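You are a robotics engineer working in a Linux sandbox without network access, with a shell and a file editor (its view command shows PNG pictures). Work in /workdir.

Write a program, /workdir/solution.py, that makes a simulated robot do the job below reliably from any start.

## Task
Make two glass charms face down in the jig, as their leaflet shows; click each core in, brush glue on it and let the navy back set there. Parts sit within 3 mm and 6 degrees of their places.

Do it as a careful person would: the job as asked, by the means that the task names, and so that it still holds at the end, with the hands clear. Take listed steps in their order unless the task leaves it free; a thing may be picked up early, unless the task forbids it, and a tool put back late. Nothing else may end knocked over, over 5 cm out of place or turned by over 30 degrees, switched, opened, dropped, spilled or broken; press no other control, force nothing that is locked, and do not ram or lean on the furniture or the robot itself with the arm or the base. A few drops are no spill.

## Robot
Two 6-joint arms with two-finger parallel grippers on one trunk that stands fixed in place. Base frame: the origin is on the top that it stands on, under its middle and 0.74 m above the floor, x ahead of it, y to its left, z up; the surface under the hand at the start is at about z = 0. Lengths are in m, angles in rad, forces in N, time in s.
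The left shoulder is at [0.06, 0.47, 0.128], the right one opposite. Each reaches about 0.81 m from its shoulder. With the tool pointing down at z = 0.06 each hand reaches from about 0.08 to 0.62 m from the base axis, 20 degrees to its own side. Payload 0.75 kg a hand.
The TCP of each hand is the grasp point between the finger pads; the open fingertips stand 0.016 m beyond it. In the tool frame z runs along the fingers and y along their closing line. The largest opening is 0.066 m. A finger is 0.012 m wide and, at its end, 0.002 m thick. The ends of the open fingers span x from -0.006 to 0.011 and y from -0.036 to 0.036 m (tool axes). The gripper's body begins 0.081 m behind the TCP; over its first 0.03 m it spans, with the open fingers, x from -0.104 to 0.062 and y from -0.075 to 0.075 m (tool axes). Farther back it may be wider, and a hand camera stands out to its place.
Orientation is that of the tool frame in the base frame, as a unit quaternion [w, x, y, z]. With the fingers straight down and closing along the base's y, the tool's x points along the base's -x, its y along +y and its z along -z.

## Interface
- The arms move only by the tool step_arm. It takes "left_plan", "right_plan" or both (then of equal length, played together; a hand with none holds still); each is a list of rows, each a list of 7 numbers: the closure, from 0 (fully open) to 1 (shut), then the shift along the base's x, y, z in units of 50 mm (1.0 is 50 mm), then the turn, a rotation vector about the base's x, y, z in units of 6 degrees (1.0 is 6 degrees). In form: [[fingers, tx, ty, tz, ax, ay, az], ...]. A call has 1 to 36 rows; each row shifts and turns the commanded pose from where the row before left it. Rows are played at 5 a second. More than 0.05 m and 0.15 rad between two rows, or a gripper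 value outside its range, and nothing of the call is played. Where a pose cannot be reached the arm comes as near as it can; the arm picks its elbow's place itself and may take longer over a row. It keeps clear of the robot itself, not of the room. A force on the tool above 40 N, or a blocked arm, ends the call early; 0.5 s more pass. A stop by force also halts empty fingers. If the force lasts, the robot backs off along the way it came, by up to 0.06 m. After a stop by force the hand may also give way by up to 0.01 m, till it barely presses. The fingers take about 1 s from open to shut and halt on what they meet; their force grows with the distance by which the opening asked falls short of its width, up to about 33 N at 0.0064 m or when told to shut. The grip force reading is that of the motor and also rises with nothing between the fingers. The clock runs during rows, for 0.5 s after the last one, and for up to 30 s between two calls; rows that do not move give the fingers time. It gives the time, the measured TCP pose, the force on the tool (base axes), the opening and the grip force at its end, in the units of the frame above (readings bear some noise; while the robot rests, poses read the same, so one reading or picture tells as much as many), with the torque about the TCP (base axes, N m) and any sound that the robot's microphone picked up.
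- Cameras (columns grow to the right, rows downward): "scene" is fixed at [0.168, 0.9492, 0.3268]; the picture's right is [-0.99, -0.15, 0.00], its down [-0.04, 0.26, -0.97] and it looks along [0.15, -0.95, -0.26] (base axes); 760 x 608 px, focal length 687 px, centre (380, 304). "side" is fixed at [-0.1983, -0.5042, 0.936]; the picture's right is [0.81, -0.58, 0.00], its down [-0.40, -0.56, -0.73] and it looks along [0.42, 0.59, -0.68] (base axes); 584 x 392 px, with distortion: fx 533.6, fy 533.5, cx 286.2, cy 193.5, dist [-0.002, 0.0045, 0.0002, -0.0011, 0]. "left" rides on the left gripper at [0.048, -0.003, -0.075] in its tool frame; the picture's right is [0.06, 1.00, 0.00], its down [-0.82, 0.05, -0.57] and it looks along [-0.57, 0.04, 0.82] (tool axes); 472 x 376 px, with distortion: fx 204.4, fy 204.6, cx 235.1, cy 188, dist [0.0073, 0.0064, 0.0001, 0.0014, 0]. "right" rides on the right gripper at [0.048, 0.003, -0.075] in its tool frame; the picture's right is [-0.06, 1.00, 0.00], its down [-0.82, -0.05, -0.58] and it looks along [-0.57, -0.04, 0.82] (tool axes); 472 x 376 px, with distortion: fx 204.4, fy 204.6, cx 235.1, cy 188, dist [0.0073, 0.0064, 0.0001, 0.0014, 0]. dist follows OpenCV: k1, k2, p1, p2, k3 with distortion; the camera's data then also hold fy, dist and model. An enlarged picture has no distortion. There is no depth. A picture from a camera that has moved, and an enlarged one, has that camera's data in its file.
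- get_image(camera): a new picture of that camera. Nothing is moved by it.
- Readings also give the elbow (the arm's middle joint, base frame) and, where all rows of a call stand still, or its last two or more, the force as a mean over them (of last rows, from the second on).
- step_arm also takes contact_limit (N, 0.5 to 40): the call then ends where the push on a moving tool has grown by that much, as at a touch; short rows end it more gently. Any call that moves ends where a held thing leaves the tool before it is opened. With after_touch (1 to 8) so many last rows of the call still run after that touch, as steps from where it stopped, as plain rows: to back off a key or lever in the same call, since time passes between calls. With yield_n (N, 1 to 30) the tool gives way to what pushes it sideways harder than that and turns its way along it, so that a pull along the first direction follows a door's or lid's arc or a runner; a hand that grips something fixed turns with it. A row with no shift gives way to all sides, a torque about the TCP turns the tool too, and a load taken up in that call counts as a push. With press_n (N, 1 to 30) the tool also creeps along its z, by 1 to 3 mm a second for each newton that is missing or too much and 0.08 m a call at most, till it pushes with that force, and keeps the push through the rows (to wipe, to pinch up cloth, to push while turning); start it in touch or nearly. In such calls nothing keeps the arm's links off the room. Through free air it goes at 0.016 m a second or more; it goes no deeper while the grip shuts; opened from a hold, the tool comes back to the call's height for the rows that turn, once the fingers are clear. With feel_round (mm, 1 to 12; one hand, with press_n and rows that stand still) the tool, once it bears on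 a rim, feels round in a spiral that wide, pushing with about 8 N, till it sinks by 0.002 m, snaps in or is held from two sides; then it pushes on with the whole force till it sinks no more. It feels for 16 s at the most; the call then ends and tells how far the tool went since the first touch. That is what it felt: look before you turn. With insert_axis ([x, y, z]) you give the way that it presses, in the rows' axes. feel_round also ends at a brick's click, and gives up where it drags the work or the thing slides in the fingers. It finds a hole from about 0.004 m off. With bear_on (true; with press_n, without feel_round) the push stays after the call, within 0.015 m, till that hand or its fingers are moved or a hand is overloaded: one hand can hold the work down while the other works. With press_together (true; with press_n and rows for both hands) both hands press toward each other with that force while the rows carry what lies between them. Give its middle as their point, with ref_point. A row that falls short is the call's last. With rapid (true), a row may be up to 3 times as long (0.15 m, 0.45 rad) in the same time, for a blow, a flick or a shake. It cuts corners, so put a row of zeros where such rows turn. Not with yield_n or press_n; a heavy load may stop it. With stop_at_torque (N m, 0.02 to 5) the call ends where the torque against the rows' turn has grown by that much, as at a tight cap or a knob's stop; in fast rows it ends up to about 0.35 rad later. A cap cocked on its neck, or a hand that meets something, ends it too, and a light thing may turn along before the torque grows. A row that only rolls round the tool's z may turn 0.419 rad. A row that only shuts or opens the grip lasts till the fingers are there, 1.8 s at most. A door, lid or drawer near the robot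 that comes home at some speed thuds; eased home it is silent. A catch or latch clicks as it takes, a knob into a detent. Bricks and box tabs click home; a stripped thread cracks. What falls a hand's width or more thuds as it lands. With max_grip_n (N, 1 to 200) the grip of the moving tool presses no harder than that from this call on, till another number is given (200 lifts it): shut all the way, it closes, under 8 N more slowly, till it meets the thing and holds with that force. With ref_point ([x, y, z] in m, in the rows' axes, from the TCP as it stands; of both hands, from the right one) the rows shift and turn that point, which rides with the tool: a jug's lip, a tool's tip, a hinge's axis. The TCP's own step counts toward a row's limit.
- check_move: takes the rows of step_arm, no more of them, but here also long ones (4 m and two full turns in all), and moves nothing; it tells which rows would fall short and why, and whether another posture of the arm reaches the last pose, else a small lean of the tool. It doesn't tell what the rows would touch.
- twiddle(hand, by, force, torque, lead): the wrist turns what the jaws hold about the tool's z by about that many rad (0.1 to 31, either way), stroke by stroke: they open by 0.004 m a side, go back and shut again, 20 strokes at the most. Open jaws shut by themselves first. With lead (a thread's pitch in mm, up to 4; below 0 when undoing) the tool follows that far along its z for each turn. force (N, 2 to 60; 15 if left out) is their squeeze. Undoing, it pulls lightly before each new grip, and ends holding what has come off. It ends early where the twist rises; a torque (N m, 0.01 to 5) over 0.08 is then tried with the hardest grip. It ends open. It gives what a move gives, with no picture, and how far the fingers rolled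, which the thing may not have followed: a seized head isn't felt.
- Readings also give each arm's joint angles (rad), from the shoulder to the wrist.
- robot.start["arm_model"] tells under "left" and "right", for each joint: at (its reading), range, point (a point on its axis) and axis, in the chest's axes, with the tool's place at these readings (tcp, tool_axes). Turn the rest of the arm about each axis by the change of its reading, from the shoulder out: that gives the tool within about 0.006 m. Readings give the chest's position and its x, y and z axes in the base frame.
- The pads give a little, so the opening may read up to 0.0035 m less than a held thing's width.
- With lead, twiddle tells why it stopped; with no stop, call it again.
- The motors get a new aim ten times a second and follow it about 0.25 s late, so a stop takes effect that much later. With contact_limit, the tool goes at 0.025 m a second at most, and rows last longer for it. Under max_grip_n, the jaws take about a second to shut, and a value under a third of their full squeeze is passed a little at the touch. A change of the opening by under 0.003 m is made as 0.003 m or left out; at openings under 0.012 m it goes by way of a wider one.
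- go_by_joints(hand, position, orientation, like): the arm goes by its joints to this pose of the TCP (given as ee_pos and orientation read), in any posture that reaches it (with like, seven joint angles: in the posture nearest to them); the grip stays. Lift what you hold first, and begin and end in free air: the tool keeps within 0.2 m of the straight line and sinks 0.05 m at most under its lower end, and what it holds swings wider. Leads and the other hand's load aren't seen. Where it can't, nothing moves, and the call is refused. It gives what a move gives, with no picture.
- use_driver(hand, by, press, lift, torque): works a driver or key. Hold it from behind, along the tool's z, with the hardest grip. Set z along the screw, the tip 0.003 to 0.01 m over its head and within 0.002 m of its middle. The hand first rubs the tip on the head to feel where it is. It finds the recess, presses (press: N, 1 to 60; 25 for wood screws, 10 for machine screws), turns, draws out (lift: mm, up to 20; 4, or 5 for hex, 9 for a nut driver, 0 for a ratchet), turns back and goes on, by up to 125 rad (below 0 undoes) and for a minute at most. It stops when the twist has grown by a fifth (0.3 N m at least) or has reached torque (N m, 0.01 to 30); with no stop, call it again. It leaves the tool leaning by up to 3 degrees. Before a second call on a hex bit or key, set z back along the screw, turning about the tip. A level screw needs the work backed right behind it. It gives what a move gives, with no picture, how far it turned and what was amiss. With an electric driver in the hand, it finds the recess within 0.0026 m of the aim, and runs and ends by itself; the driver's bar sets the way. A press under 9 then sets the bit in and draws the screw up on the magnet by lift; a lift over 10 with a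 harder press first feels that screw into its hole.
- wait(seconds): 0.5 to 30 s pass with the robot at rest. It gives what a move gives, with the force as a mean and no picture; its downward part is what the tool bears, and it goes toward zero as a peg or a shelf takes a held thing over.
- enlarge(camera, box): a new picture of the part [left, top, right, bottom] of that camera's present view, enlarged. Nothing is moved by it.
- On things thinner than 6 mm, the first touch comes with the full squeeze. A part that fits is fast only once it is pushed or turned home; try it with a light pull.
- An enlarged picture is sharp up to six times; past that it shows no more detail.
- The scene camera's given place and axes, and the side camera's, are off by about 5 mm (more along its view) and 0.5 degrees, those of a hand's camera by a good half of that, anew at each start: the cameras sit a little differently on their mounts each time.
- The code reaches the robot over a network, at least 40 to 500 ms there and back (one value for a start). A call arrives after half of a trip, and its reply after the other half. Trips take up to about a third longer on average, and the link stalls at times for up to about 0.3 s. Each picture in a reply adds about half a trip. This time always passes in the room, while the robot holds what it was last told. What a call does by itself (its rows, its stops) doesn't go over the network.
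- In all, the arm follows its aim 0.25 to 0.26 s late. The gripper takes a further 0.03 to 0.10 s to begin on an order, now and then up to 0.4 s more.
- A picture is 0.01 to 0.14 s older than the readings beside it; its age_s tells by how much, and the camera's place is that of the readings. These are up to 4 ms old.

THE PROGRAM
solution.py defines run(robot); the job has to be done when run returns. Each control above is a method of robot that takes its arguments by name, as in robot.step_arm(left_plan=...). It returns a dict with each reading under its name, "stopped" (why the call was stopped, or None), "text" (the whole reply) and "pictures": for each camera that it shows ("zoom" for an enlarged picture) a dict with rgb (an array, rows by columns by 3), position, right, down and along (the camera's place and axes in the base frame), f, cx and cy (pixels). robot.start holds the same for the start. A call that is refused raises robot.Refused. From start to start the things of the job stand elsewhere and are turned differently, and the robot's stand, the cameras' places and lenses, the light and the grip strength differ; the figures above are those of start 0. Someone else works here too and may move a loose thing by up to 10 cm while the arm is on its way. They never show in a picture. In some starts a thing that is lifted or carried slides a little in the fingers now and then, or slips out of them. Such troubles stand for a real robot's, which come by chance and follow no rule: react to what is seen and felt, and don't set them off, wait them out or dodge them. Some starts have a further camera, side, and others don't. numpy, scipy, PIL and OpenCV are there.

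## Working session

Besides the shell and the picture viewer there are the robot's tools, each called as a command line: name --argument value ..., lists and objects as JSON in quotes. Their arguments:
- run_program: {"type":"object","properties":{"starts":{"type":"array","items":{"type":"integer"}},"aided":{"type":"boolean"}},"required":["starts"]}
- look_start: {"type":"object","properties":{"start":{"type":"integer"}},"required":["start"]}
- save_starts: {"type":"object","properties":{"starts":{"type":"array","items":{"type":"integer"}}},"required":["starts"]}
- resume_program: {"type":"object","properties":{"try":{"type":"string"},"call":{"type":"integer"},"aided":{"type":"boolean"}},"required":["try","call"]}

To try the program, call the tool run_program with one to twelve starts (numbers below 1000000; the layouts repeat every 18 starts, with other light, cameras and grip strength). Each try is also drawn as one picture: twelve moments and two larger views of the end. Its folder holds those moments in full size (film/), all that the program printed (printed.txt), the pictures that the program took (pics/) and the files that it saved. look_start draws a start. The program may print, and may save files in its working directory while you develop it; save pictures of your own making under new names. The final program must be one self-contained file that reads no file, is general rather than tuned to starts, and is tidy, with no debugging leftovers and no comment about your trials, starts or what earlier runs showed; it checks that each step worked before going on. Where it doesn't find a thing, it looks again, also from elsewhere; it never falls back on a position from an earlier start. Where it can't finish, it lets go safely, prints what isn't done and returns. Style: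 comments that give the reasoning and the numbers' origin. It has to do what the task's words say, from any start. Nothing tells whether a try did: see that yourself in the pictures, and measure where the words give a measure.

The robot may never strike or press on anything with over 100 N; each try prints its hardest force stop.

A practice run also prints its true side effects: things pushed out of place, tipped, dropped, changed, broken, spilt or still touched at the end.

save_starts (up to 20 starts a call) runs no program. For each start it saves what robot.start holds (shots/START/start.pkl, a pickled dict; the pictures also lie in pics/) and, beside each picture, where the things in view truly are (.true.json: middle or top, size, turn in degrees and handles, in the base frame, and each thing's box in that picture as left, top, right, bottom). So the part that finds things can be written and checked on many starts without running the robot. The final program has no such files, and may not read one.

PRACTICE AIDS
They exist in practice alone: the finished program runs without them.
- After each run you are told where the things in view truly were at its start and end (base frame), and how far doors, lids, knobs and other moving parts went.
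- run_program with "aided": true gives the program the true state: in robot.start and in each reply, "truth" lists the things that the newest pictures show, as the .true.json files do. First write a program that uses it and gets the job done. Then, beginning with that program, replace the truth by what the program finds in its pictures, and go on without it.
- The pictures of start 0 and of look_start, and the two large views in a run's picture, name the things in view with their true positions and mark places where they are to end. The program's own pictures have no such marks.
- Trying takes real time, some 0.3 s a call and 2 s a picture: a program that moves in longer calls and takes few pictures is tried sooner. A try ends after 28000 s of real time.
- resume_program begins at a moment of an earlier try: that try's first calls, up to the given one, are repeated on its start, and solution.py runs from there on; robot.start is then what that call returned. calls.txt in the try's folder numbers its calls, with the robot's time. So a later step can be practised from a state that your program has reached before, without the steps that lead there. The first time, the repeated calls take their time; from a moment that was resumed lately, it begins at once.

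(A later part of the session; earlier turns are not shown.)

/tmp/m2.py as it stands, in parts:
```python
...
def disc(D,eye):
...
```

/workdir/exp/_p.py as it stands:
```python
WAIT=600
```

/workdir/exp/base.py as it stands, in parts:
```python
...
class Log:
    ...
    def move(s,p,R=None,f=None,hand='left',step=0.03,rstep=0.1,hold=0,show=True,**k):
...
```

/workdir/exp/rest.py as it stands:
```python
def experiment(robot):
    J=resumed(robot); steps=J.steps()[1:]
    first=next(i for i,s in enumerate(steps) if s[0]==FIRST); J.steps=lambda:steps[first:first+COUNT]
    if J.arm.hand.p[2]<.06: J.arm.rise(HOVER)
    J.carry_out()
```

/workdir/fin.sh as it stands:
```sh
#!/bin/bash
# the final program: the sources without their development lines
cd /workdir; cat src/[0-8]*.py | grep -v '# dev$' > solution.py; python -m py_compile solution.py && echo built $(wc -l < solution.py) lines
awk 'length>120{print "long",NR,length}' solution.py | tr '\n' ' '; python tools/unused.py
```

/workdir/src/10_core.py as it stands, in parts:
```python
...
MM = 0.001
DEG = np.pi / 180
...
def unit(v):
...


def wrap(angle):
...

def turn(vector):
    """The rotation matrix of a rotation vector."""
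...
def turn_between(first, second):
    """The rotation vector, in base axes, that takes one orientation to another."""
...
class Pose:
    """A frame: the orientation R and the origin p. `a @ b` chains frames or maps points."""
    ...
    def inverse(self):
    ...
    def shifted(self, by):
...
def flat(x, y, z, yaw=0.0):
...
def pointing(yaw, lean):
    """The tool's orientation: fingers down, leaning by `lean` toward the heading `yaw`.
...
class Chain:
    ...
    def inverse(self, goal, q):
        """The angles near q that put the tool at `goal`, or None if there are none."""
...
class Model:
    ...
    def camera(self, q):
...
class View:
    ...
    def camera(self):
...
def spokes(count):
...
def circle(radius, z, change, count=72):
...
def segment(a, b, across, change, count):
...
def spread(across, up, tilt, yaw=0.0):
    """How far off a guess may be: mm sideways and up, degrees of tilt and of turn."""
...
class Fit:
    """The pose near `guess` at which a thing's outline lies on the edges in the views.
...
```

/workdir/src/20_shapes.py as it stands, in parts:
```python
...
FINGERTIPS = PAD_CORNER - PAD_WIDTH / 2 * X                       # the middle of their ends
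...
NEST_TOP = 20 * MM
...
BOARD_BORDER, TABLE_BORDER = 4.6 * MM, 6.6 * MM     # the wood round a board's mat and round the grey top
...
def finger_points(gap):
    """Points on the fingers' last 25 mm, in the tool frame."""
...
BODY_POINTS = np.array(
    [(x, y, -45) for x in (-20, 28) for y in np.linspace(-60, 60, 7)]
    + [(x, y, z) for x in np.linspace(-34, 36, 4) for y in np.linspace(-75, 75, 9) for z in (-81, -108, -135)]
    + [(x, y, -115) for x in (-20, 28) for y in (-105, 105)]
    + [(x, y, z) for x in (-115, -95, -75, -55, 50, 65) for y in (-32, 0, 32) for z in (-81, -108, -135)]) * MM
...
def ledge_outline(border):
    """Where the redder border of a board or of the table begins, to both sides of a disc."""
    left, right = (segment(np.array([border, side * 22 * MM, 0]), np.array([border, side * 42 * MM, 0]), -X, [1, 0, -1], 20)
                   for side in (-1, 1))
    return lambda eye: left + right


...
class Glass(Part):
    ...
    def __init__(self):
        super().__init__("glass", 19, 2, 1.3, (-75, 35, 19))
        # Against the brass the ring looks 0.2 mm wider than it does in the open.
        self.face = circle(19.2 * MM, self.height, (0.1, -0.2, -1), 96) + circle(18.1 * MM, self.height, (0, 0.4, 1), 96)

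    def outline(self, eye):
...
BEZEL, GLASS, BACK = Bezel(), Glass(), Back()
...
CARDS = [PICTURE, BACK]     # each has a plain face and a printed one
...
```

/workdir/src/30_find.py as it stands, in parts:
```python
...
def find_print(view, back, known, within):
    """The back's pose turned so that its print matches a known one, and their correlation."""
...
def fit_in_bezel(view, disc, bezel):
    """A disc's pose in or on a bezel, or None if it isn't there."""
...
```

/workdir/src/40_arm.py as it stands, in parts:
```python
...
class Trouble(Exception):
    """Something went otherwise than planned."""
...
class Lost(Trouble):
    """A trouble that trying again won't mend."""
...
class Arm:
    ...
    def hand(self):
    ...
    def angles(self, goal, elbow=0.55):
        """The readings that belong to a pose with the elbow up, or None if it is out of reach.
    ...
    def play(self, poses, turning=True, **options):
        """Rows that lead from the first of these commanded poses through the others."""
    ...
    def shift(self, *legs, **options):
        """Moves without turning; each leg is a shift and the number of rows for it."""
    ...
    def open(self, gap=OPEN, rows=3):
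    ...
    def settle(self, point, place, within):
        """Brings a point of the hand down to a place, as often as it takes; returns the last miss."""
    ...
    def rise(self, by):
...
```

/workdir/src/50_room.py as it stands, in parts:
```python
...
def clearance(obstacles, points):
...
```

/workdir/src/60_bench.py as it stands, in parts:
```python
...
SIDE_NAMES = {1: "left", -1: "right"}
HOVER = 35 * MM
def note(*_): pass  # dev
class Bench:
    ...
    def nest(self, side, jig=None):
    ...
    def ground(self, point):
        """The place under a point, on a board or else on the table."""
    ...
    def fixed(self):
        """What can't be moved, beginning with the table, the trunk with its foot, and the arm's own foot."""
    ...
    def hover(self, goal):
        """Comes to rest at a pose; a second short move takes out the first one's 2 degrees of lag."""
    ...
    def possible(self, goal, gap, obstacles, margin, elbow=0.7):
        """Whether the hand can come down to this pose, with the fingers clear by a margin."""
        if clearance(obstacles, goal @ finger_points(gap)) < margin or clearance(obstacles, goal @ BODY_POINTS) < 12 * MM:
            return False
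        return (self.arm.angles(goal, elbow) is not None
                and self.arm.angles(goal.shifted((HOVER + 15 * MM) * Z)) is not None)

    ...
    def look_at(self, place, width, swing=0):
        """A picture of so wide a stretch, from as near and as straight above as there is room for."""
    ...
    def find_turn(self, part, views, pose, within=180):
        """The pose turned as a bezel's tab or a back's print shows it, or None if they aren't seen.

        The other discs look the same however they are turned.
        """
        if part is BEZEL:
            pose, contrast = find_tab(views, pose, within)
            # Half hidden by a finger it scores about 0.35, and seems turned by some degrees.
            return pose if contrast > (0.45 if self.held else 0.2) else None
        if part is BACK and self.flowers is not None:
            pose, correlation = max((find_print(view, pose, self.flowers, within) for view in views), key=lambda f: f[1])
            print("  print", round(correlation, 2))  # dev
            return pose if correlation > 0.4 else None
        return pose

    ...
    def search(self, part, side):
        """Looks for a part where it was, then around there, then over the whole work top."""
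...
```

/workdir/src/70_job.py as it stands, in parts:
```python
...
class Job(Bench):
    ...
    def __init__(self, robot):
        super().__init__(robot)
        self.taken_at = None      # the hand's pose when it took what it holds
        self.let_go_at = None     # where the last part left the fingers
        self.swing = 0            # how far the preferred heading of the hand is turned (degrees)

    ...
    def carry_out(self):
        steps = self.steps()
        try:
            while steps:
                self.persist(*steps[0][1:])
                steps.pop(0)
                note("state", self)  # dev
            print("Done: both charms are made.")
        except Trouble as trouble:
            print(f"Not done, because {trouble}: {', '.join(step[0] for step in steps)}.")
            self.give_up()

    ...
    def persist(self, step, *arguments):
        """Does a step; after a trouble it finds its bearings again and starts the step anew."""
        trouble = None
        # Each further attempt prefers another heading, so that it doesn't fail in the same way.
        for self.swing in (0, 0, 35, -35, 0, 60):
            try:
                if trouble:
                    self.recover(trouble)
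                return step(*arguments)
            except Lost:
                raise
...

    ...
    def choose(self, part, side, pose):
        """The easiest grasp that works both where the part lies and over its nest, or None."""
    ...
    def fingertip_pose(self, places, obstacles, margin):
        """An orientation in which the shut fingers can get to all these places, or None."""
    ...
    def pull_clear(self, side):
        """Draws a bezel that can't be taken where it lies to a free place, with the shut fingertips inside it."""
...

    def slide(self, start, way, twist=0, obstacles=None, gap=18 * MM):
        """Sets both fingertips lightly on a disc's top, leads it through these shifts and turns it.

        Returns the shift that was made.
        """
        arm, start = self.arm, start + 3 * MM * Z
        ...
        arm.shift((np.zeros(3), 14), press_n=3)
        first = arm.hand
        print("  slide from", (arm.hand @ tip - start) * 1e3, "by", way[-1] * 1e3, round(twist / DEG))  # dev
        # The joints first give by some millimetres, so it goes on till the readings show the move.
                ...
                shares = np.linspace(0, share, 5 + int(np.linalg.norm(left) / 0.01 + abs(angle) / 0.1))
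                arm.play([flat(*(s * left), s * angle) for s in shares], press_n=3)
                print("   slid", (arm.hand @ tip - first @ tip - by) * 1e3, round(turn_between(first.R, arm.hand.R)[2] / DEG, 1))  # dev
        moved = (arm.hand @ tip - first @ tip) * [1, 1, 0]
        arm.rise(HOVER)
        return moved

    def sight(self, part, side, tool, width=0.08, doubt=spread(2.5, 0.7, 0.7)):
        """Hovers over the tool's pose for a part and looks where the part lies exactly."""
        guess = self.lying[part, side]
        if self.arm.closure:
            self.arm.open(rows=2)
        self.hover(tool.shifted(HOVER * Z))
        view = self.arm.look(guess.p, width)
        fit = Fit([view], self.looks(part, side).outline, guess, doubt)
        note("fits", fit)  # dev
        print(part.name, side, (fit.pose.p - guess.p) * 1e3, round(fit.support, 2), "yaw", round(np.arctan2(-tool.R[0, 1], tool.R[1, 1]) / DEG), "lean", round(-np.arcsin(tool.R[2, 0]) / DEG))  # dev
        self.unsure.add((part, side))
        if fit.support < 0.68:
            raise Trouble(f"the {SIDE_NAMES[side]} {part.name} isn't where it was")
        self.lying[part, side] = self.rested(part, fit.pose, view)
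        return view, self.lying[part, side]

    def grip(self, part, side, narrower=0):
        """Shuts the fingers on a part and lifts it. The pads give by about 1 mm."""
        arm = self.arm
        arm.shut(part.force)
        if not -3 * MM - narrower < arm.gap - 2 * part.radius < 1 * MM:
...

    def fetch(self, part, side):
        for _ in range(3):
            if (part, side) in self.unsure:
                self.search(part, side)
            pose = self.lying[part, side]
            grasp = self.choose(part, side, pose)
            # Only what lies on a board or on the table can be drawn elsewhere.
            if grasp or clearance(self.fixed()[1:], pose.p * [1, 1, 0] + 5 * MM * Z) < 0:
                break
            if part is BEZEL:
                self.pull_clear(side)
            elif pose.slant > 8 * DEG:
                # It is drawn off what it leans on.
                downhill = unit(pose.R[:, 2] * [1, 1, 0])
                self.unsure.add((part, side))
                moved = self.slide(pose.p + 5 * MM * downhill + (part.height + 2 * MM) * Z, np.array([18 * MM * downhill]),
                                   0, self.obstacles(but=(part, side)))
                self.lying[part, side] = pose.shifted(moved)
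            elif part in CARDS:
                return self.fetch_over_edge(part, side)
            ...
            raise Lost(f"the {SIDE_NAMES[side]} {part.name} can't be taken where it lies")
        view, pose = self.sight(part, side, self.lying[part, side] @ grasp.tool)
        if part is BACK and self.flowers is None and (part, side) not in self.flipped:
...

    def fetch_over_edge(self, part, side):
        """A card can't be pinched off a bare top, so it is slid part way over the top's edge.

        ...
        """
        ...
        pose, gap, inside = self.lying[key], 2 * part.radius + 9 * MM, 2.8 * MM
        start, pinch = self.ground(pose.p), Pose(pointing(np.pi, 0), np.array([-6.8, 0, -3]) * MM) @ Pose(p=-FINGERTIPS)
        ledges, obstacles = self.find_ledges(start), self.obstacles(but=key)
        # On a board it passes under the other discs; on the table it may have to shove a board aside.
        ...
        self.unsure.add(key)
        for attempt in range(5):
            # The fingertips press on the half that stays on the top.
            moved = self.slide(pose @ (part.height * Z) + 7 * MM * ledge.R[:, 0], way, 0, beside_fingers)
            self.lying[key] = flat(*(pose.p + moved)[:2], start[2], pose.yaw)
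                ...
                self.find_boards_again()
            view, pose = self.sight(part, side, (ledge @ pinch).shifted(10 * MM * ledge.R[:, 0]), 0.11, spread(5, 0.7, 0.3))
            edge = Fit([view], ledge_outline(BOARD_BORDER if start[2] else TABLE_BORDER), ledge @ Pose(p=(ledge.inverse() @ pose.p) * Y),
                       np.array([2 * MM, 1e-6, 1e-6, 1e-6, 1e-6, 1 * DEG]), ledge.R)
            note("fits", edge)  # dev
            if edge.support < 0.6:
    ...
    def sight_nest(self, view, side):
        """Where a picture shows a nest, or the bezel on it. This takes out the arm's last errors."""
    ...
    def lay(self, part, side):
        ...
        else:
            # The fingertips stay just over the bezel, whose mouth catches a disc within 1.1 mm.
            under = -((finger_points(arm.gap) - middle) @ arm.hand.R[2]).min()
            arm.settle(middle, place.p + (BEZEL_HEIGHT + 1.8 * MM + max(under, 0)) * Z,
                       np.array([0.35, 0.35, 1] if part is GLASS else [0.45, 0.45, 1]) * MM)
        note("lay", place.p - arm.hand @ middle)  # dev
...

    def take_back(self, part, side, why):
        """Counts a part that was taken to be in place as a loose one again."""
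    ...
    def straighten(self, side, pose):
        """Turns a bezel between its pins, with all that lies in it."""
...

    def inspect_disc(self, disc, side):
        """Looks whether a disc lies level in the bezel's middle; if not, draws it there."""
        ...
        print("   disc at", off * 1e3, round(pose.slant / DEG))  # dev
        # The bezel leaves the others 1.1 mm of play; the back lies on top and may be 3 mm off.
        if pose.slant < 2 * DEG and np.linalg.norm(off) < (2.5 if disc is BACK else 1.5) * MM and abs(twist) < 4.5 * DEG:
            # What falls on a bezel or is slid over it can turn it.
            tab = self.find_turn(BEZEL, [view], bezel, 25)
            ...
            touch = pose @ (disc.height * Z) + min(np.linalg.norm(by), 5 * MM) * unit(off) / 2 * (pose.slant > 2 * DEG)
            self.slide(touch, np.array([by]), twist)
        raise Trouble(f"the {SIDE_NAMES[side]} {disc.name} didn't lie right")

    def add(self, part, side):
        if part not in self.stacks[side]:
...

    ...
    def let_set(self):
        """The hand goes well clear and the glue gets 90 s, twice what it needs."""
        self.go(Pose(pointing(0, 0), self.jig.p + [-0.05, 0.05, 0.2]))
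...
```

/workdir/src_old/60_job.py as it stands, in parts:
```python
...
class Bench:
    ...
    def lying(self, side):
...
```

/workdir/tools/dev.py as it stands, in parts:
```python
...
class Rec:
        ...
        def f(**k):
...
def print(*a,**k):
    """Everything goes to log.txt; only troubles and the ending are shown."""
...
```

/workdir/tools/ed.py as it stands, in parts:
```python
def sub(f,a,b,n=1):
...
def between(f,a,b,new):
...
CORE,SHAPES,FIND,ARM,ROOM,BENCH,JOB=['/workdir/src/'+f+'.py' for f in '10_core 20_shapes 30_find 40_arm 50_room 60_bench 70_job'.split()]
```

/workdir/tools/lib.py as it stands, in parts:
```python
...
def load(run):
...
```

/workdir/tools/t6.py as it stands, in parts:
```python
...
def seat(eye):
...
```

```bash
cd /workdir && cp -r src src_bak3 && cat tools/ed.py && cat > tools/e70.py <<'E'
from ed import *
sub(JOB,'''        """Sets both fingertips lightly on a disc's top, leads it through these shifts and turns it.

        Returns the shift that was made.
        """''','''        """Sets the fingertips lightly on a disc's top, leads it through these shifts and turns it.

        Set apart by a gap they keep it from turning by itself. Returns the shift that was made.
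        """''')
sub(JOB,'''        first = arm.hand
''','''        first, ordered = arm.hand, np.zeros(3)
''')
sub(JOB,'''for s in shares], press_n=3)
''','''for s in shares], press_n=3)
                ordered += share * left
''')
sub(JOB,'''        moved = (arm.hand @ tip - first @ tip) * [1, 1, 0]
        arm.rise(HOVER)
        return moved
''','''        moved = (arm.hand @ tip - first @ tip) * [1, 1, 0]
        # What the joints gave is taken back, or the hand would spring on as it lifts.
        arm.shift((moved - ordered, 4), press_n=3)
        print("   back by", (moved - ordered) * 1e3, "now", (arm.hand @ tip - first @ tip - moved) * 1e3)  # dev
        arm.rise(HOVER)
        return moved

    def draw_off(self, disc, side):
        """Draws a leaning disc off what it leans on, or back onto the board whose edge it has tipped over."""
        pose, obstacles = self.lying[disc, side], self.obstacles(but=(disc, side))
        downhill = unit(pose.R[:, 2] * [1, 1, 0])
        high, low = (self.ground(pose.p + sense * disc.radius * downhill)[2] for sense in (-1, 1))
        top, rim = pose.p + (disc.height + 2 * MM) * Z, disc.radius * spokes(24) + 2 * MM * Z
        self.unsure.add((disc, side))
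        if high > low:
            raised = top + 12 * MM * (np.sin(pose.slant) * Z - downhill)
            moved = self.slide(raised, np.array([-25 * MM * downhill]), 0, obstacles, gap=0)
        else:
            ways = [turn(angle * DEG * Z) @ downhill * length * MM
                    for angle, length in ((0, 18), (45, 25), (-45, 25), (90, 40), (-90, 40))]
            by = next((by for by in ways if clearance(obstacles, self.ground(pose.p + by) + rim) > 0), ways[0])
            moved = self.slide(top + 5 * MM * downhill, np.array([by]), 0, obstacles)
        self.lying[disc, side] = pose.shifted(moved)
''')
s=open(JOB).read()
a=s.index("    def fetch(self, part, side):"); b=s.index("        view, pose = self.sight(part, side, self.lying[part, side] @ grasp.tool)")
s=s[:a]+'''    def fetch(self, part, side):
        for _ in range(5):
            if (part, side) in self.unsure:
                self.search(part, side)
            pose = self.lying[part, side]
            grasp = self.choose(part, side, pose)
            if grasp:
                break
            # What lies flat can be drawn elsewhere only over a board or over the table.
            low = clearance(self.fixed()[1:], pose.p * [1, 1, 0] + 5 * MM * Z) > 0
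            if part is BEZEL and low:
                self.pull_clear(side)
            elif part is not BEZEL and pose.slant > 8 * DEG:
                self.draw_off(part, side)
            elif part in CARDS and low:
                return self.fetch_over_edge(part, side)
        else:
            raise Lost(f"the {SIDE_NAMES[side]} {part.name} can't be taken where it lies")
'''+s[b:]
open(JOB,'w').write(s)
sub(JOB,"for self.swing in (0, 0, 35, -35, 0, 60):","for self.swing in (0, 0, 35, -35, 0, 60, -60, 0, 20):")
# the back
sub(JOB,'''            # The fingertips stay just over the bezel, whose mouth catches a disc within 1.1 mm.
''','''            # The fingertips stay just over the bezel, whose mouth catches a disc within 1.1 mm.
            # The back lies on top and has more play; it should not swing about over the glue for long.
            within = {GLASS: 0.35, BACK: 0.8}.get(part, 0.45)
''')
sub(JOB,'''                       np.array([0.35, 0.35, 1] if part is GLASS else [0.45, 0.45, 1]) * MM)''','''                       np.array([within, within, 1]) * MM)''')
s=open(JOB).read()
a=s.index("        # The bezel leaves the others 1.1 mm of play"); b=s.index("            # What falls on a bezel or is slid over it can turn it.")
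s=s[:a]+'''        # A back that lies flat has stuck to the glue at once, and can't be shifted any more.
        if disc is BACK and pose.slant < 2 * DEG and (np.linalg.norm(off) > 3 * MM or abs(twist) > 6 * DEG):
            self.flaws.append(f"the {SIDE_NAMES[side]} back has stuck {np.linalg.norm(off) / MM:.1f} mm "
                              f"and {abs(twist) / DEG:.0f} degrees off its place")
            return
        # The bezel leaves the others 1.1 mm of play.
        if pose.slant < 2 * DEG and (disc is BACK or np.linalg.norm(off) < 1.5 * MM):
'''+s[b:]
open(JOB,'w').write(s)
sub(JOB,'''            self.slide(touch, np.array([by]), twist)''','''            self.slide(touch, np.array([by]), twist)''')
sub(JOB,'''        self.swing = 0            # how far''','''        self.flaws = []           # what went wrong for good, but doesn't hinder the other steps
        self.swing = 0            # how far''')
sub(JOB,'''            print("Done: both charms are made.")''','''            print(f"Not done: {'; '.join(self.flaws)}." if self.flaws else "Done: both charms are made.")''')
sub(JOB,'''"""The hand goes well clear and the glue gets 90 s, twice what it needs."""''','''"""The hand goes well clear, and the glue gets 90 s; it holds firmly after some 20 s."""''')
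# long lines
sub(JOB,'''        start, pinch = self.ground(pose.p), Pose(pointing(np.pi, 0), np.array([-6.8, 0, -3]) * MM) @ Pose(p=-FINGERTIPS)
''','''        start = self.ground(pose.p)
        pinch = Pose(pointing(np.pi, 0), np.array([-6.8, 0, -3]) * MM) @ Pose(p=-FINGERTIPS)
''')
sub(JOB,'''            view, pose = self.sight(part, side, (ledge @ pinch).shifted(10 * MM * ledge.R[:, 0]), 0.11, spread(5, 0.7, 0.3))
            edge = Fit([view], ledge_outline(BOARD_BORDER if start[2] else TABLE_BORDER), ledge @ Pose(p=(ledge.inverse() @ pose.p) * Y),
                       np.array([2 * MM, 1e-6, 1e-6, 1e-6, 1e-6, 1 * DEG]), ledge.R)
''','''            view, pose = self.sight(part, side, ledge @ Pose(p=10 * MM * X) @ pinch, 0.11, spread(5, 0.7, 0.3))
            beside_card = ledge @ Pose(p=(ledge.inverse() @ pose.p) * Y)
            edge = Fit([view], ledge_outline(BOARD_BORDER if start[2] else TABLE_BORDER), beside_card,
                       np.array([2 * MM, 1e-6, 1e-6, 1e-6, 1e-6, 1 * DEG]), ledge.R)
''')
sub(JOB,"for attempt in range(5):\n            # The fingertips press","for attempt in range(6):\n            # The fingertips press")
sub(SHAPES,'''    left, right = (segment(np.array([border, side * 22 * MM, 0]), np.array([border, side * 42 * MM, 0]), -X, [1, 0, -1], 20)
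''','''    left, right = (segment(border * X + side * 22 * MM * Y, border * X + side * 42 * MM * Y, -X, [1, 0, -1], 20)
''')
sub(SHAPES,'''        self.face = circle(19.2 * MM, self.height, (0.1, -0.2, -1), 96) + circle(18.1 * MM, self.height, (0, 0.4, 1), 96)
''','''        self.face = (circle(19.2 * MM, self.height, (0.1, -0.2, -1), 96)
                     + circle(18.1 * MM, self.height, (0, 0.4, 1), 96))
''')
sub(BENCH,'''        if clearance(obstacles, goal @ finger_points(gap)) < margin or clearance(obstacles, goal @ BODY_POINTS) < 12 * MM:
            return False
        return (self.arm.angles(goal, elbow) is not None
''','''        return (clearance(obstacles, goal @ finger_points(gap)) >= margin
                and clearance(obstacles, goal @ BODY_POINTS) >= 12 * MM
                and self.arm.angles(goal, elbow) is not None
''')
sub(BENCH,'''            pose, correlation = max((find_print(view, pose, self.flowers, within) for view in views), key=lambda f: f[1])
''','''            found = [find_print(view, pose, self.flowers, within) for view in views]
            pose, correlation = max(found, key=lambda f: f[1])
''')
E
python tools/e70.py && ./fin.sh; sed -n 1,30p src/10_core.py; cat src/30_find.py | sed -n 1,400p
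```

```text
def sub(f,a,b,n=1):
    s=open(f).read(); assert s.count(a)>=1,(f,a); open(f,'w').write(s.replace(a,b) if n==0 else s.replace(a,b,n))
def between(f,a,b,new):
    s=open(f).read(); i=s.index(a); j=s.index(b,i) if b else len(s); open(f,'w').write(s[:i]+new+s[j:])
CORE,SHAPES,FIND,ARM,ROOM,BENCH,JOB=['/workdir/src/'+f+'.py' for f in '10_core 20_shapes 30_find 40_arm 50_room 60_bench 70_job'.split()]
built 2149 lines
long 804 121 unused local board_outline {'eye'}
unused local rim_outline {'eye'}
unused local outline {'eye'}
unused attrs set()
False False
from itertools import product

import cv2
import numpy as np
from scipy.ndimage import distance_transform_edt, gaussian_filter1d, maximum_filter1d, uniform_filter1d
from scipy.spatial.transform import Rotation

MM = 0.001
DEG = np.pi / 180
X, Y, Z = np.eye(3)


# ---------------------------------------------------------------- geometry

def unit(v):
    v = np.asarray(v, float)
    return v / np.linalg.norm(v, axis=-1, keepdims=True)


def wrap(angle):
    return (angle + np.pi) % (2 * np.pi) - np.pi


def turn(vector):
    """The rotation matrix of a rotation vector."""
    return cv2.Rodrigues(np.array(vector, float))[0]


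def turn_between(first, second):
    """The rotation vector, in base axes, that takes one orientation to another."""


# ---------------------------------------------------------------- finding things

# Tones (see `tones`) against the grey table's.
GREY, BROWN, CORK, GREEN = (0, 0, 0), (-0.5, 0.25, 0.15), (0, 0.25, 0.4), (-0.4, -0.2, 0.15)
WHITE, WOOD, BEECH, BRASS = (0.6, 0, 0), (0.1, 0.15, 0.3), (0.1, 0.25, 0.45), (-0.4, 0.2, 0.5)
DISC_TONES = {GLASS: (-0.35, 0, 0.15), PICTURE: WHITE, CORE: (0.45, 0.07, 0.27), BACK: (-0.15, 0, -0.03)}
# And those of the top layer in a bezel, against the nest's cork.
TONES_IN_BEZEL = {GLASS: (-0.25, -0.18, -0.4), PICTURE: (0.7, -0.24, -0.41), CORE: (0.6, -0.18, -0.21),
                  BACK: (-0.2, -0.24, -0.49)}


def tones(rgb):
    """Log brightness, redness and yellowness: light and colour cast only add to these."""
    r, g, b = np.moveaxis(np.log(np.asarray(rgb, np.float32) + 8), -1, 0)
    return np.stack([(r + g + b) / 3, r - g, g - b], -1)


class Map:
    """What the views show of the level plane at height z, seen from straight above."""

    def __init__(self, views, z, low, high, step):
        self.low, self.step = np.array(low[:2], float), step
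        xs, ys = (np.arange(a, b, step) for a, b in zip(low[:2], high[:2]))
        self.points = np.stack(np.meshgrid(xs, ys, [z], indexing="ij"), -1)[:, :, 0]
        total, weights = 0, 0
        for view in views:
            camera = view.camera
            uv, ray = view.pixels(camera, self.points), camera.p - self.points
            free = view.free(uv) & (ray @ camera.R[:, 2] < 0)
            if not free.any():
                continue
            seen = tones(view.sample(uv))
            # Near and steep views show the plane best.
            weight = free * (ray[..., 2] ** 3 / (ray ** 2).sum(-1) ** 2) ** 4
            seen[..., 0] -= np.median(seen[free][:, 0])   # each picture has its own exposure
            total, weights = total + seen * weight[..., None], weights + weight
        weights = weights + np.zeros(self.points.shape[:2])
        self.seen = weights > 0
        self.tones = (total / np.maximum(weights, 1e-30)[..., None] + np.zeros(3)).astype(np.float32)
        if self.seen.any():
            self.tones[~self.seen] = np.median(self.tones[self.seen], 0)

    def match(self, drawing, radius, yaws, where=True):
        """The pose at which a drawing fits best, and their correlation there."""
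        half = int(radius / self.step) + 1
        line = np.arange(-half, half + 1) * self.step
        grid = np.stack(np.meshgrid(line, line, [0], indexing="ij"), -1)[:, :, 0]
        # Shadows change the brightness, so the colours count more.
        weights = np.float32([0.4, 1, 1])
        image = cv2.copyMakeBorder(self.tones * weights, *[half] * 4, cv2.BORDER_REPLICATE)
        best = (None, -np.inf)
        for yaw in yaws:
            local = grid @ turn(Z * yaw) / MM
            drawn = np.full(grid.shape, np.nan, np.float32)
            for area, tone in drawing(local[..., 0], local[..., 1]):
                drawn[area] = tone
            mask = np.isfinite(drawn[..., 0]).astype(np.float32)
            drawn = np.nan_to_num(drawn - np.nanmean(drawn, (0, 1))) * weights
            sums = cv2.filter2D(np.dstack([image, (image ** 2).sum(-1)]), -1, mask)
            # A small floor under the variance keeps blank stretches from matching by chance.
            variance = sums[..., 3] - (sums[..., :3] ** 2).sum(-1) / mask.sum() + 0.002 * mask.sum()
            product = sum(cv2.filter2D(image[..., c], -1, drawn[..., c]) for c in range(3))
            score = (product / np.sqrt(variance * (drawn ** 2).sum()))[half:-half, half:-half]
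            score = np.where(where & self.seen, score, -1)
            at = np.unravel_index(score.argmax(), score.shape)
            if score[at] > best[1]:
                best = (flat(*self.points[at][:2], 0, yaw), score[at])
        return best

    def rings(self, radius):
        """For each place, the share of a disc's outline around it along which an edge runs."""
        slopes = np.gradient(self.tones * np.float32([0.6, 1, 1]), self.step / MM, axis=(0, 1))
        # Squared as complex numbers, slopes that rise and fall across the same line are alike.
        edges = ((slopes[0] + 1j * slopes[1]) ** 2).sum(-1)
        edges *= cv2.erode(self.seen.astype(np.uint8), np.ones((3, 3))) / (np.abs(edges) + 0.03 ** 2)
        half = int((1.1 * radius + 2 * MM) / self.step)
        line = np.arange(-half, half + 1) * self.step
        best = 0
        # A disc that leans looks squashed or drawn out; that hides a little doubt, so it scores less.
        for squash, angle in [(1, 0), *product((0.78, 0.89, 1.08), np.arange(0, 180, 22.5) * DEG)]:
            around = (line[:, None] + 1j * line) * np.exp(-1j * angle)
            ring = np.exp(-0.5 * ((np.hypot(around.real / squash, around.imag) - radius) / (0.7 * MM)) ** 2)
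            across = np.arctan2(around.imag, around.real / squash ** 2) + angle
            kernel = ring * np.exp(2j * across) / ring.sum()
            score = sum(cv2.filter2D(part(edges).astype(np.float32), -1, part(kernel).astype(np.float32),
                                     borderType=cv2.BORDER_CONSTANT) for part in (np.real, np.imag))
            best = np.maximum(best, score - 0.3 * abs(1 - squash))
        return best


def jig_drawing(x, y):
    nest = np.hypot(x, np.abs(y) - NEST_Y / MM)
    return [((np.abs(x) < 50) & (np.abs(y) < 80), GREY), ((np.abs(x) < 40) & (np.abs(y) < 80), BROWN),
            ((nest > 16.5) & (nest < 30), CORK)]


def board_drawing(side, lying):
    """A board (side 1: the left one) with those of its discs that still lie on it."""
    def drawing(x, y):
        areas = [((np.abs(x) < 113) & (np.abs(y) < 76), GREY), ((np.abs(x) < 107.5) & (np.abs(y) < 70), WOOD),
                 ((np.abs(x) < 102) & (np.abs(y) < 64.5), GREEN),
                 (np.hypot(x - 74, y - side * 38) < 30, np.nan)]      # the sample, or the brush
        for disc, tone in DISC_TONES.items():
            place = disc.place(side) / MM
            away = np.hypot(x - place[0], y - place[1])
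            areas += [(away < 24, np.nan)] + [(away < 17, tone)] * (disc in lying)
        return areas
    return drawing


def bezel_drawing(x, y):
    away = np.hypot(x, y)
    return [(away < 28, GREY), ((away > 17.25) & (away < 21.5), BRASS)]


def leaflet_drawing(x, y):
    """The foot of the leaflet, which is 0.42 m wide and leans away."""
    return [((np.abs(x) < 16) & (np.abs(y) < 200), GREY), ((x > 0) & (x < 16) & (np.abs(y) < 200), WHITE)]


def table_edge_drawing(x, y):
    """The top and its border, to both sides of where a disc may lie."""
    beside = (np.abs(y) > 25) & (np.abs(y) < 55) & (x > 2)
    return [(beside & (x < 22), GREY), (beside & (x < TABLE_BORDER / MM), BEECH)]


def tones_at(view, points):
    """The tones at these points, and which of them the view shows."""
    uv = view.pixels(view.camera, points)
    return tones(view.sample(uv.reshape(-1, uv.shape[-2], 2))).reshape(points.shape), view.free(uv)


def likeliest_turn(pose, score, within):
    """The pose turned by the degree that scores best within so many either way, and that score."""
    score = np.where(np.abs((np.arange(360) + 180) % 360 - 180) <= within, score, -1)
    return pose @ Pose(turn(Z * score.argmax() * DEG)), score.max()


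def find_tab(views, bezel, within):
    """The bezel's pose with x along its dark brown tab, and how clearly the tab stands out."""
    # Points down the middle of the stem and the head, and how far beside them the tab ends.
    reach, half = np.array([[23.5, 26, 28.5, 31, 34, 35, 38], [4, 4.5, 5, 5, 7, 7.5, 6.5]]) * MM
    local = np.stack([np.stack([reach, k * half + j * MM, 0 * reach + TAB_TOP], 1)
                      for k, j in ((-1, 0), (0, -1), (0, 1), (1, 0))])
    points = np.stack([bezel @ Pose(turn(Z * a * DEG)) @ local for a in range(360)])
    total, count = 0, 0
    for view in views:
        seen, free = tones_at(view, points)
        # The table and the jig are lighter than the tab, and the mat is greener.
        pale, free = seen @ [1, -1.5, 0], free.all(1)
        # It differs from both sides; the edge of a shadow or a board differs from one only.
        contrast = np.minimum(pale[:, 0], pale[:, 3]) - pale[:, 1:3].mean(1)
        total, count = total + (contrast.clip(0, 0.6) * free).sum(1), count + free.sum(1)
    return likeliest_turn(bezel, gaussian_filter1d(total / np.maximum(count, 4), 2, mode="wrap"), within)


def read_print(view, back):
    """The light and dark of a back's flower print, on rings about its middle."""
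    seen, free = tones_at(view, back @ (np.arange(5, 17)[:, None, None] * MM * spokes(360) + BACK.height * Z))
    rings = seen[..., 0] - gaussian_filter1d(seen[..., 0], 20, mode="wrap")    # less the shadows
    rings = gaussian_filter1d(rings * free, 1.5, mode="wrap")
    return rings / (np.linalg.norm(rings) + 1e-9)


def find_print(view, back, known, within):
    """The back's pose turned so that its print matches a known one, and their correlation."""
    score = np.fft.irfft((np.fft.rfft(read_print(view, back)) * np.fft.rfft(known).conj()).sum(0))
    return likeliest_turn(back, score, within)


def face_tones(fit, radii):
    """The tones on rings about a fitted disc's middle."""
    return tones_at(fit.views[0], fit.pose @ (np.array(radii)[:, None, None] * MM * spokes(90) + 2 * MM * Z))[0]


def is_printed(fit):
    """From one point of a ring to the next, a print changes by over 0.1 and plain card by under 0.04."""
    return np.abs(np.diff(face_tones(fit, [12, 14, 16])[..., 0])).mean() > 0.065


def has_hub(fit):
    """A core's inked face is white in the middle and golden around that; the other is brown all over."""
    middle, around = np.median(face_tones(fit, [3, 15])[..., 2], axis=1)
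    return around - middle > 0.2


def fit_in_bezel(view, disc, bezel):
    """A disc's pose in or on a bezel, or None if it isn't there."""
    seat = Pose(p=disc.seat * Z)
    fit = Fit([view], disc.in_bezel(seat), bezel, spread(0.6 + (disc is BACK), 0, 0))
    note("fits", fit)  # dev
    pose, support, seated = fit.pose @ seat, fit.support, fit.support
    # Up to 6 mm off the middle it hangs with one edge on the rim; farther off it lies level across that.
    rise = max(BEZEL_HEIGHT + disc.dome / 3 - disc.seat, 0)
    for off, lift, slope, doubt in ((1.8, 0.5, 0.5, 0.4), (4, 0.8, 0.8, 1), (7.5, 1, 0, 1.3), (14, 1, 0, 2.5)):
        for high in spokes(12 if support < 0.9 or off < 2 else 0):
            hung = Pose(turn(np.cross(high, Z) * slope * rise / disc.radius), seat.p + lift * rise * Z + off * MM * high)
            fit = Fit([view], disc.in_bezel(hung), bezel, spread(doubt, 0.3, 0))
            on_rim = (bezel.inverse() @ fit.pose @ hung).p @ high > BEZEL_MOUTH - disc.radius
            if on_rim and fit.support > max(support, seated + 0.05):
                pose, support = fit.pose @ hung, fit.support
    print("   in bezel", round(seated, 2), round(support, 2))  # dev
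    if disc is not GLASS:
        # The discs are all of a size, so it takes the colour to tell one from the one under it.
        face, cork = (np.median(seen[free], 0) for seen, free in (
            tones_at(view, pose @ (np.array([6, 9, 12])[:, None, None] * MM * spokes(30) + disc.height * Z)),
            tones_at(view, bezel @ (np.array([25, 27])[:, None, None] * MM * spokes(60)))))
        own, under = (np.linalg.norm((face - cork - TONES_IN_BEZEL[d]) * [0.3, 1, 1])
                      for d in (disc, DISCS[DISCS.index(disc) - 1]))
        if under < own:
            return None
    # An empty bezel has rings that give the glass's outline a support of up to 0.55.
    return pose if support > 0.62 else None


def fit_resting(views, part, place):
    """The best fit of a part near a place, be it level or leaning on something."""
    # The table, a board, the jig's base, and its nests or a pedestal.
    levels = np.array([0, 8, 12, 19]) * MM
    guesses = [flat(*place[:2], level + part.dome * (level < 19 * MM)) for level in levels]
    guesses += [Pose(turn(axis * tilt), (*place[:2], level + part.radius * np.sin(tilt) + part.dome / 3))
                for tilt in (13 * DEG, 26 * DEG) for level in levels[:3] for axis in spokes(8)]
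    best = None
    for guess in guesses:
        fit = Fit(views, part.outline, guess, spread(3, 1.5, 2.5))
        if best is None or fit.support > best.support:
            best = fit
        if best.support > 0.88:
            break
    return Fit(views, part.outline, best.pose, spread(1, 1.5, 2))
```

```bash
cd /workdir && cat > tools/e71.py <<'E'
from ed import *
between(JOB,"    def inspect_disc(self, disc, side):","    def add(self, part, side):",'''    def draw_in(self, disc, pose, off):
        """Draws a disc that hangs on the bezel's rim on against the far wall, so that it drops in."""
        outward = unit(off)
        way = np.array([-off - 3.2 * MM * outward])
        if disc is GLASS:
            # Its low edge is caught in the bezel's hole; pressing on the raised edge levers that out.
            raised = (pose.p + (disc.radius - 1 * MM) * outward) * [1, 1, 0] + (NEST_TOP + 17 * MM) * Z
            self.slide(raised, way, gap=0)
        else:
            self.slide(pose @ (disc.height * Z) + 2.5 * MM * outward * (pose.slant > 2 * DEG), way)

    def inspect_disc(self, disc, side):
        """Looks whether a disc lies level in the bezel's middle, and the bezel still straight."""
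        view = self.look_at(self.nest(side).p + 5 * MM * Z, 0.09)
        bezel = self.sight_nest(view, side)
        pose = fit_in_bezel(view, disc, bezel)
        pose = pose and self.find_turn(disc, [view], pose)
        if pose is None:
            self.take_back(disc, side, "isn't in the bezel")
        off, twist = (pose.p - bezel.p) * [1, 1, 0], abs(wrap(bezel.yaw - pose.yaw))
        note("inspect", disc.name, side, bezel.R, bezel.p, twist * (disc is BACK), 0)  # dev
        print("   disc at", off * 1e3, round(pose.slant / DEG))  # dev
        if disc is BACK:
            # The glue holds it at once, so it can only be measured against the task's limits.
            if np.linalg.norm(off) > 3 * MM or twist > 6 * DEG:
                self.flaws.append(f"the {SIDE_NAMES[side]} back has stuck {np.linalg.norm(off) / MM:.1f} mm "
                                  f"and {twist / DEG:.0f} degrees off its place")
        elif pose.slant > 2 * DEG or np.linalg.norm(off) > 1.5 * MM:     # the bezel leaves 1.1 mm of play
            self.draw_in(disc, pose, off)
            raise Trouble(f"the {SIDE_NAMES[side]} {disc.name} didn't lie right")
        # What falls on a bezel or is slid over it can turn it.
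        tab = self.find_turn(BEZEL, [view], bezel, 25)
        print("   tab", tab and round(wrap(tab.yaw - bezel.yaw) / DEG))  # dev
        if tab and abs(wrap(tab.yaw - bezel.yaw)) > 4.5 * DEG:
            self.straighten(side, tab)
            raise Trouble(f"the {SIDE_NAMES[side]} bezel lay askew")

''')
between(JOB,"    def slide(self, start, way,","    def draw_off(",'''    def slide(self, start, way, obstacles=None, gap=18 * MM):
        """Sets the fingertips lightly on a disc's top and leads it through these shifts.

        Set apart by a gap, they keep it from turning. Returns the shift that was made.
        """
        arm, start = self.arm, start + 3 * MM * Z
        tool = self.fingertip_pose([start, *(start + way)], obstacles or self.obstacles(), 1 * MM)
        if tool is None:
            raise Lost("there is no room to slide a disc")
        R, tip = tool
        arm.open(gap, 5)
        self.hover(Pose(R, start + 20 * MM * Z - R @ tip))
        arm.settle(tip, start, np.ones(3) * 1.2 * MM)
        arm.shift((np.zeros(3), 14), press_n=3)
        first, ordered = arm.hand, np.zeros(3)
        print("  slide from", (arm.hand @ tip - start) * 1e3, "by", way[-1] * 1e3)  # dev
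        # The joints first give by some millimetres, so it goes on till the readings show the move.
        for by, share in [(by, 1) for by in way[:-1]] + [(way[-1], 0.8)] * 8:
            left = (by - (arm.hand @ tip - first @ tip)) * [1, 1, 0]
            if left @ unit(by) > 0.7 * MM or np.linalg.norm(left) > 2 * MM:
                twist = turn_between(arm.hand.R, first.R)[2]
                shares = np.linspace(0, share, 5 + int(np.linalg.norm(left) / 0.01 + abs(twist) / 0.1))
                arm.play([flat(*(s * left), s * twist) for s in shares], press_n=3)
                ordered += share * left
                print("   slid", (arm.hand @ tip - first @ tip - by) * 1e3, round(turn_between(first.R, arm.hand.R)[2] / DEG, 1))  # dev
        moved = (arm.hand @ tip - first @ tip) * [1, 1, 0]
        # What the joints gave is taken back, or the hand would spring on as it lifts.
        arm.shift((moved - ordered, 4), press_n=3)
        print("   back by", (moved - ordered) * 1e3, "now", (arm.hand @ tip - first @ tip - moved) * 1e3)  # dev
        arm.rise(HOVER)
        return moved

''')
sub(JOB,"downhill]), 0, obstacles, gap=0)","downhill]), obstacles, gap=0)")
sub(JOB,"np.array([by]), 0, obstacles)","np.array([by]), obstacles)")
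sub(JOB,"way, 0, beside_fingers)","way, beside_fingers)")
sub(FIND,'''            hung = Pose(turn(np.cross(high, Z) * slope * rise / disc.radius), seat.p + lift * rise * Z + off * MM * high)
''','''            tilt = turn(np.cross(high, Z) * slope * rise / disc.radius)
            hung = Pose(tilt, seat.p + lift * rise * Z + off * MM * high)
''')
open('/workdir/src/00_doc.py','w').write('''"""Makes two glass charms face down in their jig.

The leaflet's order is: bezel, glass, picture, core (clicked in), glue, navy back.

The left arm does it all, guided by its own camera. The parts have only a millimetre of play,
while the arm's readings are off by several millimetres and degrees. So the program first looks
at the jig from many sides and learns those errors. From then on it finds each thing by fitting
its edges in a close picture, and looks again after each step. A step that didn't work is begun
anew: a fallen part is searched for, turned over if need be, and picked up again.
"""
''')
E
python tools/e71.py && ./fin.sh; echo 'FIRST,COUNT="laying the right picture",1' > exp/_p.py; python tools/mkres.py 062_start51 328 exp/_p.py exp/rest.py
```

```text
built 2162 lines
unused local board_outline {'eye'}
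unused local rim_outline {'eye'}
unused local outline {'eye'}
unused attrs set()
False False
built
states at [38, 38, 66, 95, 116, 143, 166, 177, 194, 231, 265, 328]
resume at call 328 {1: 3, -1: 2}
```

resume_program --try "062_start51" --call 328 --aided true

```text
start 51: the program ran to its end; ended at 1099 s after 85 calls; force stops 0; side effects: none; picture: runs/076_start51/film.png
truly, at the start (base frame, m): brass bezel middle [0.417, 0.176, 0.004], turned 149.0 degrees; glass cabochon middle [0.22, 0.432, 0.018], turned -110.0 degrees; picture disc middle [0.27, 0.339, 0.019], turned -110.0 degrees; navy card back middle [0.338, 0.314, 0.019], turned -110.0 degrees; brass bezel middle [0.148, 0.194, 0.004], turned -136.0 degrees; glass cabochon middle [0.228, -0.063, 0.018], turned -100.0 degrees; picture disc middle [0.319, -0.008, 0.019], turned -100.0 degrees; navy card back middle [0.39, -0.02, 0.019], turned -100.0 degrees; inked core middle [0.295, 0.404, 0.02], turned -110.0 degrees; inked core middle [0.307, -0.077, 0.02], turned -100.0 degrees; album page middle [0.375, -0.463, 0.017], turned -90.0 degrees; album page middle [0.375, -0.551, 0.017], turned -90.0 degrees; album front cover middle [0.375, -0.375, 0.018], turned -90.0 degrees; album leaflet middle [0.559, -0.375, 0.133], turned -90.0 degrees; page board middle [0.375, -0.375, 0.008], turned -90.0 degrees; nut board middle [0.245, -0.525, 0.004], turned -90.0 degrees
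truly, at the end (base frame, m): brass bezel middle [0.295, 0.12, 0.024], turned -91.0 degrees; glass cabochon middle [0.285, 0.199, 0.02], turned -89.0 degrees; picture disc middle [0.285, 0.2, 0.024], turned -91.0 degrees; navy card back middle [0.338, 0.314, 0.019], turned -110.0 degrees; brass bezel middle [0.294, 0.2, 0.024], turned -91.0 degrees; glass cabochon middle [0.285, 0.12, 0.02], turned -91.0 degrees; picture disc middle [0.285, 0.119, 0.024], turned -104.0 degrees; navy card back middle [0.39, -0.019, 0.019], turned -100.0 degrees; inked core middle [0.295, 0.404, 0.02], turned -110.0 degrees; inked core middle [0.307, -0.076, 0.02], turned -100.0 degrees; right layer board middle [0.308, -0.04, 0.022], turned -100.0 degrees; album page middle [0.375, -0.463, 0.017], turned -90.0 degrees; album page middle [0.375, -0.551, 0.017], turned -90.0 degrees; album front cover middle [0.375, -0.375, 0.018], turned -90.0 degrees; album leaflet middle [0.559, -0.375, 0.133], turned -90.0 degrees; brush glue middle [0.371, -0.087, 0.068], turned -100.0 degrees
 85 Done: both charms are made.
```

```bash
cd /workdir && grep -v "^ *[0-9]*    slid" runs/076_start51/log.txt | cut -c1-150 | head -40; cat tools/yaws.py; python tools/yaws.py runs/060_* runs/062_* 2>&1 | cut -c1-200
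```

```text
  4   examine picture [281.32  47.28   7.54] 22 0.99 
 11   slide from [-0.26 -1.06 -8.64] by [ -4.41 -24.61  -0.  ]
 15    back by [ 4.09  2.62 -0.  ] now [-0.07 -0.43 -0.3 ]
 21   examine picture [278.38  21.58   8.97] 1 1.0 
 28   slide from [ 0.25  0.33 -3.84] by [-4.2   7.81  0.  ]
 32    back by [ 1.92 -2.31 -0.  ] now [-0.21  0.23  0.07]
 38 picture -1 [-0.53  0.23  0.49] 1.0 yaw 81 lean 0
 38   edge [15.25  0.01  0.02] 1.0
 45   slide from [ 2.06 -0.46 -3.56] by [ 1.94 12.3  -0.  ]
 54    back by [-1.3  1.6 -0. ] now [ 0.02 -0.3   0.05]
 60 picture -1 [-1.14 -0.76  0.53] 1.0 yaw 81 lean 0
 60   edge [2.53 0.   0.06] 1.0
 67    pick [-0.37  0.37  0.33]
 73    held [ 0.22  0.32 -0.69] 3.3 0.97
 73    nest [-0.39  0.13  0.25] 0.7 [ 0.48 -0.2 ] 0.87
 76    held [ 0.42 -0.14  0.03] -0.4 1.0
 76    nest [-0.26 -0.11  0.22] 0.69 [ 0.55 -0.18] 0.91
 80    lay [  0.1    0.48 -11.91]
 85    nest [ 0.32 -0.06  0.33] 0.91 [ 0.53 -0.43] 0.88
 85    in bezel 0.98 0.98
 85    inspect tab 0 0 TRUE bra(295,120 y-91 t0 z28) gla(285,120 y-91 t0 z23) pic(285,119 y-104 t0 z24)
 85    disc at [-0.2  -0.33  0.  ] 0
 85    tab 0
 85 Done: both charms are made.
from lib import *
# usage: yaws.py runs... : the true turn of each disc: on its stand, held (less the hand's own turn), laid, at the end
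for run in sys.argv[1:]:
    log,m,jig,V=setup(run); N=notes('runs/'+run); out=[]
    lines=open('runs/'+run+'/log.txt').read().split('\n')
    for j,l in enumerate(lines):
        w=l.split()
        if len(w)>3 and w[1] in('glass','picture','core','back') and w[2] in('1','-1'):
            i=int(w[0]); key={'glass':'glass','picture':'picture','core':'inked','back':'navy'}[w[1]]; side=int(w[2])
            def near(i,p):
                T=[t for t in log[i][2].get('truth',[]) if t['name'].startswith(key)]
                return min(T,key=lambda t:np.linalg.norm(np.array(t['centre'])-p)) if T else None
            hy=lambda v:np.arctan2(-v.hand.R[0,1],v.hand.R[1,1])/DEG
            t0=near(i,V[i].hand@FINGERTIPS-.035*Z)
            h=next((int(x.split()[0]) for x in lines[j:] if x.split()[1:2]==['held']),None); e=next((int(x.split()[0]) for x in lines[j:] if x.split()[1:2]==['inspect']),None)
            if not(h and e and t0): continue
            pk=next(int(x.split()[0]) for x in lines[j:] if x.split()[1:2]==['pick']); ly=next((int(x.split()[0]) for x in lines[j:] if x.split()[1:2]==['lay']),None)
            if not ly: continue
            H=lambda c:(lambda r:m.hand(m.chain.refined(read_pose(r,'left'),np.array(r['left_joint angles'])[m.chain.used])))(log[c][2])
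            y=lambda P:np.arctan2(-P.R[0,1],P.R[1,1])/DEG
            t1=near(h,V[h].hand@FINGERTIPS); t2=near(e,jig@np.array([0,side*.04,.024]))
            W=lambda a:(a+180)%360-180
            if t1 and t2: out.append('%s%+d roll %+.0f cmd %+.0f drop %+.0f =%+.0f'%(w[1][:3],side,W(t1['yaw']-hy(V[h])-t0['yaw']+y(H(pk))),W(t0['yaw']-y(H(pk))+y(H(ly))+90),W(t2['yaw']-y(H(ly))-t1['yaw']+hy(V[h])),W(t2['yaw']+90)))
    print(run,' | '.join(out))
Traceback (most recent call last):
  File "/workdir/tools/yaws.py", line 4, in <module>
    log,m,jig,V=setup(run); N=notes('runs/'+run); out=[]
                ~~~~~^^^^^
  File "/workdir/tools/lib.py", line 38, in setup
    log=load('runs/'+run); N=notes('runs/'+run); c=next(n for n in N if n[0]=='cal'); m=Model(log[0][2]); m.set(c[1])
  File "/workdir/tools/lib.py", line 7, in load
    L=pickle.load(open(run+'/log.pkl','rb'))
                  ~~~~^^^^^^^^^^^^^^^^^^^^^
FileNotFoundError: [Errno 2] No such file or directory: 'runs/runs/060_start30/log.pkl'
```

```bash
cd /workdir && cat > tools/endyaw.py <<'E'
from lib import *
# the last true turn of each part on each nest, against -90
for run in sys.argv[1:]:
    log=load(run); out={}
    for n,k,r in log:
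        for t in r.get('truth',[]) or []:
            for s,y in((1,.2),(-1,.12)):
                if t['name'][:3] in('bra','gla','pic','ink','nav') and t['tilt']<3 and .019<t['centre'][2]<.03 and not hasattr(t,'x'):
                    out.setdefault('all',[]).append((t['name'][:3],t['centre'],t['yaw']))
    A=out['all']; bez=[c for n,c,y in A if n=='gla'][-40:]; ys=sorted({round(c[1],2) for c in bez})
    lo,hi=min(ys),max(ys); res=[]
    for n in('bra','gla','pic','ink','nav'):
        for y0 in(hi,lo):
            m=[y for nn,c,y in A if nn==n and abs(c[1]-y0)<.012 and abs(c[0]-bez[-1][0])<.02]
            res.append('%+4d'%((m[-1]+90+180)%360-180) if m else '   .')
        res.append(n+' ')
    print(run[5:],' '.join(res),'drops',open(run+'/log.txt').read().count('has left the fingers'))
E
python tools/endyaw.py runs/060_* runs/062_*; ls start0/pics shots | head -30; grep -l flipped runs/0[3-6]*/log.txt | head; grep -H "examine picture.*flipped" runs/0[3-6]*/log.txt | cut -c1-120 | head
```

```text
060_start30   -1   -2 bra    -2   +0 gla    -1   -1 pic    -2   +0 ink    -2   +2 nav  drops 0
060_start31   +0   +2 bra    -2   -1 gla    -3   -1 pic    -1   +0 ink    -1   +1 nav  drops 0
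060_start32   -1   +2 bra    -4   +0 gla    -1   -6 pic    -1   +1 ink    -1   +1 nav  drops 1
shots:
0
1
10
11
12
13
14
15
16
17
2
3
4
5
6
7
8
9

start0/pics:
000_left.json
000_left.png
000_right.json
000_right.png
000_scene.json
000_scene.png
000_side.json
000_side.png
runs/057_start27/log.txt
runs/058_start18/log.txt
runs/060_start34/log.txt
runs/060_start37/log.txt
runs/060_start38/log.txt
runs/060_start41/log.txt
runs/058_start18/log.txt: 22   examine picture [396.12 164.15   5.8 ] 22 1.0 flipped
runs/058_start18/log.txt: 49   examine picture [319.94 326.06  17.3 ] 1 1.0 flipped
runs/060_start34/log.txt:230   examine picture [311.95 174.85   7.73] 32 0.25 flipped
runs/060_start38/log.txt:189   examine picture [342.69 110.29  11.36] 2 0.34 flipped
runs/060_start41/log.txt:208   examine picture [316.49 251.25  17.11] 28 0.31 flippedTraceback (most recent call last):
  File "/workdir/tools/endyaw.py", line 11, in <module>
    lo,hi=min(ys),max(ys); res=[]
          ~~~^^^^
ValueError: min() iterable argument is empty
```

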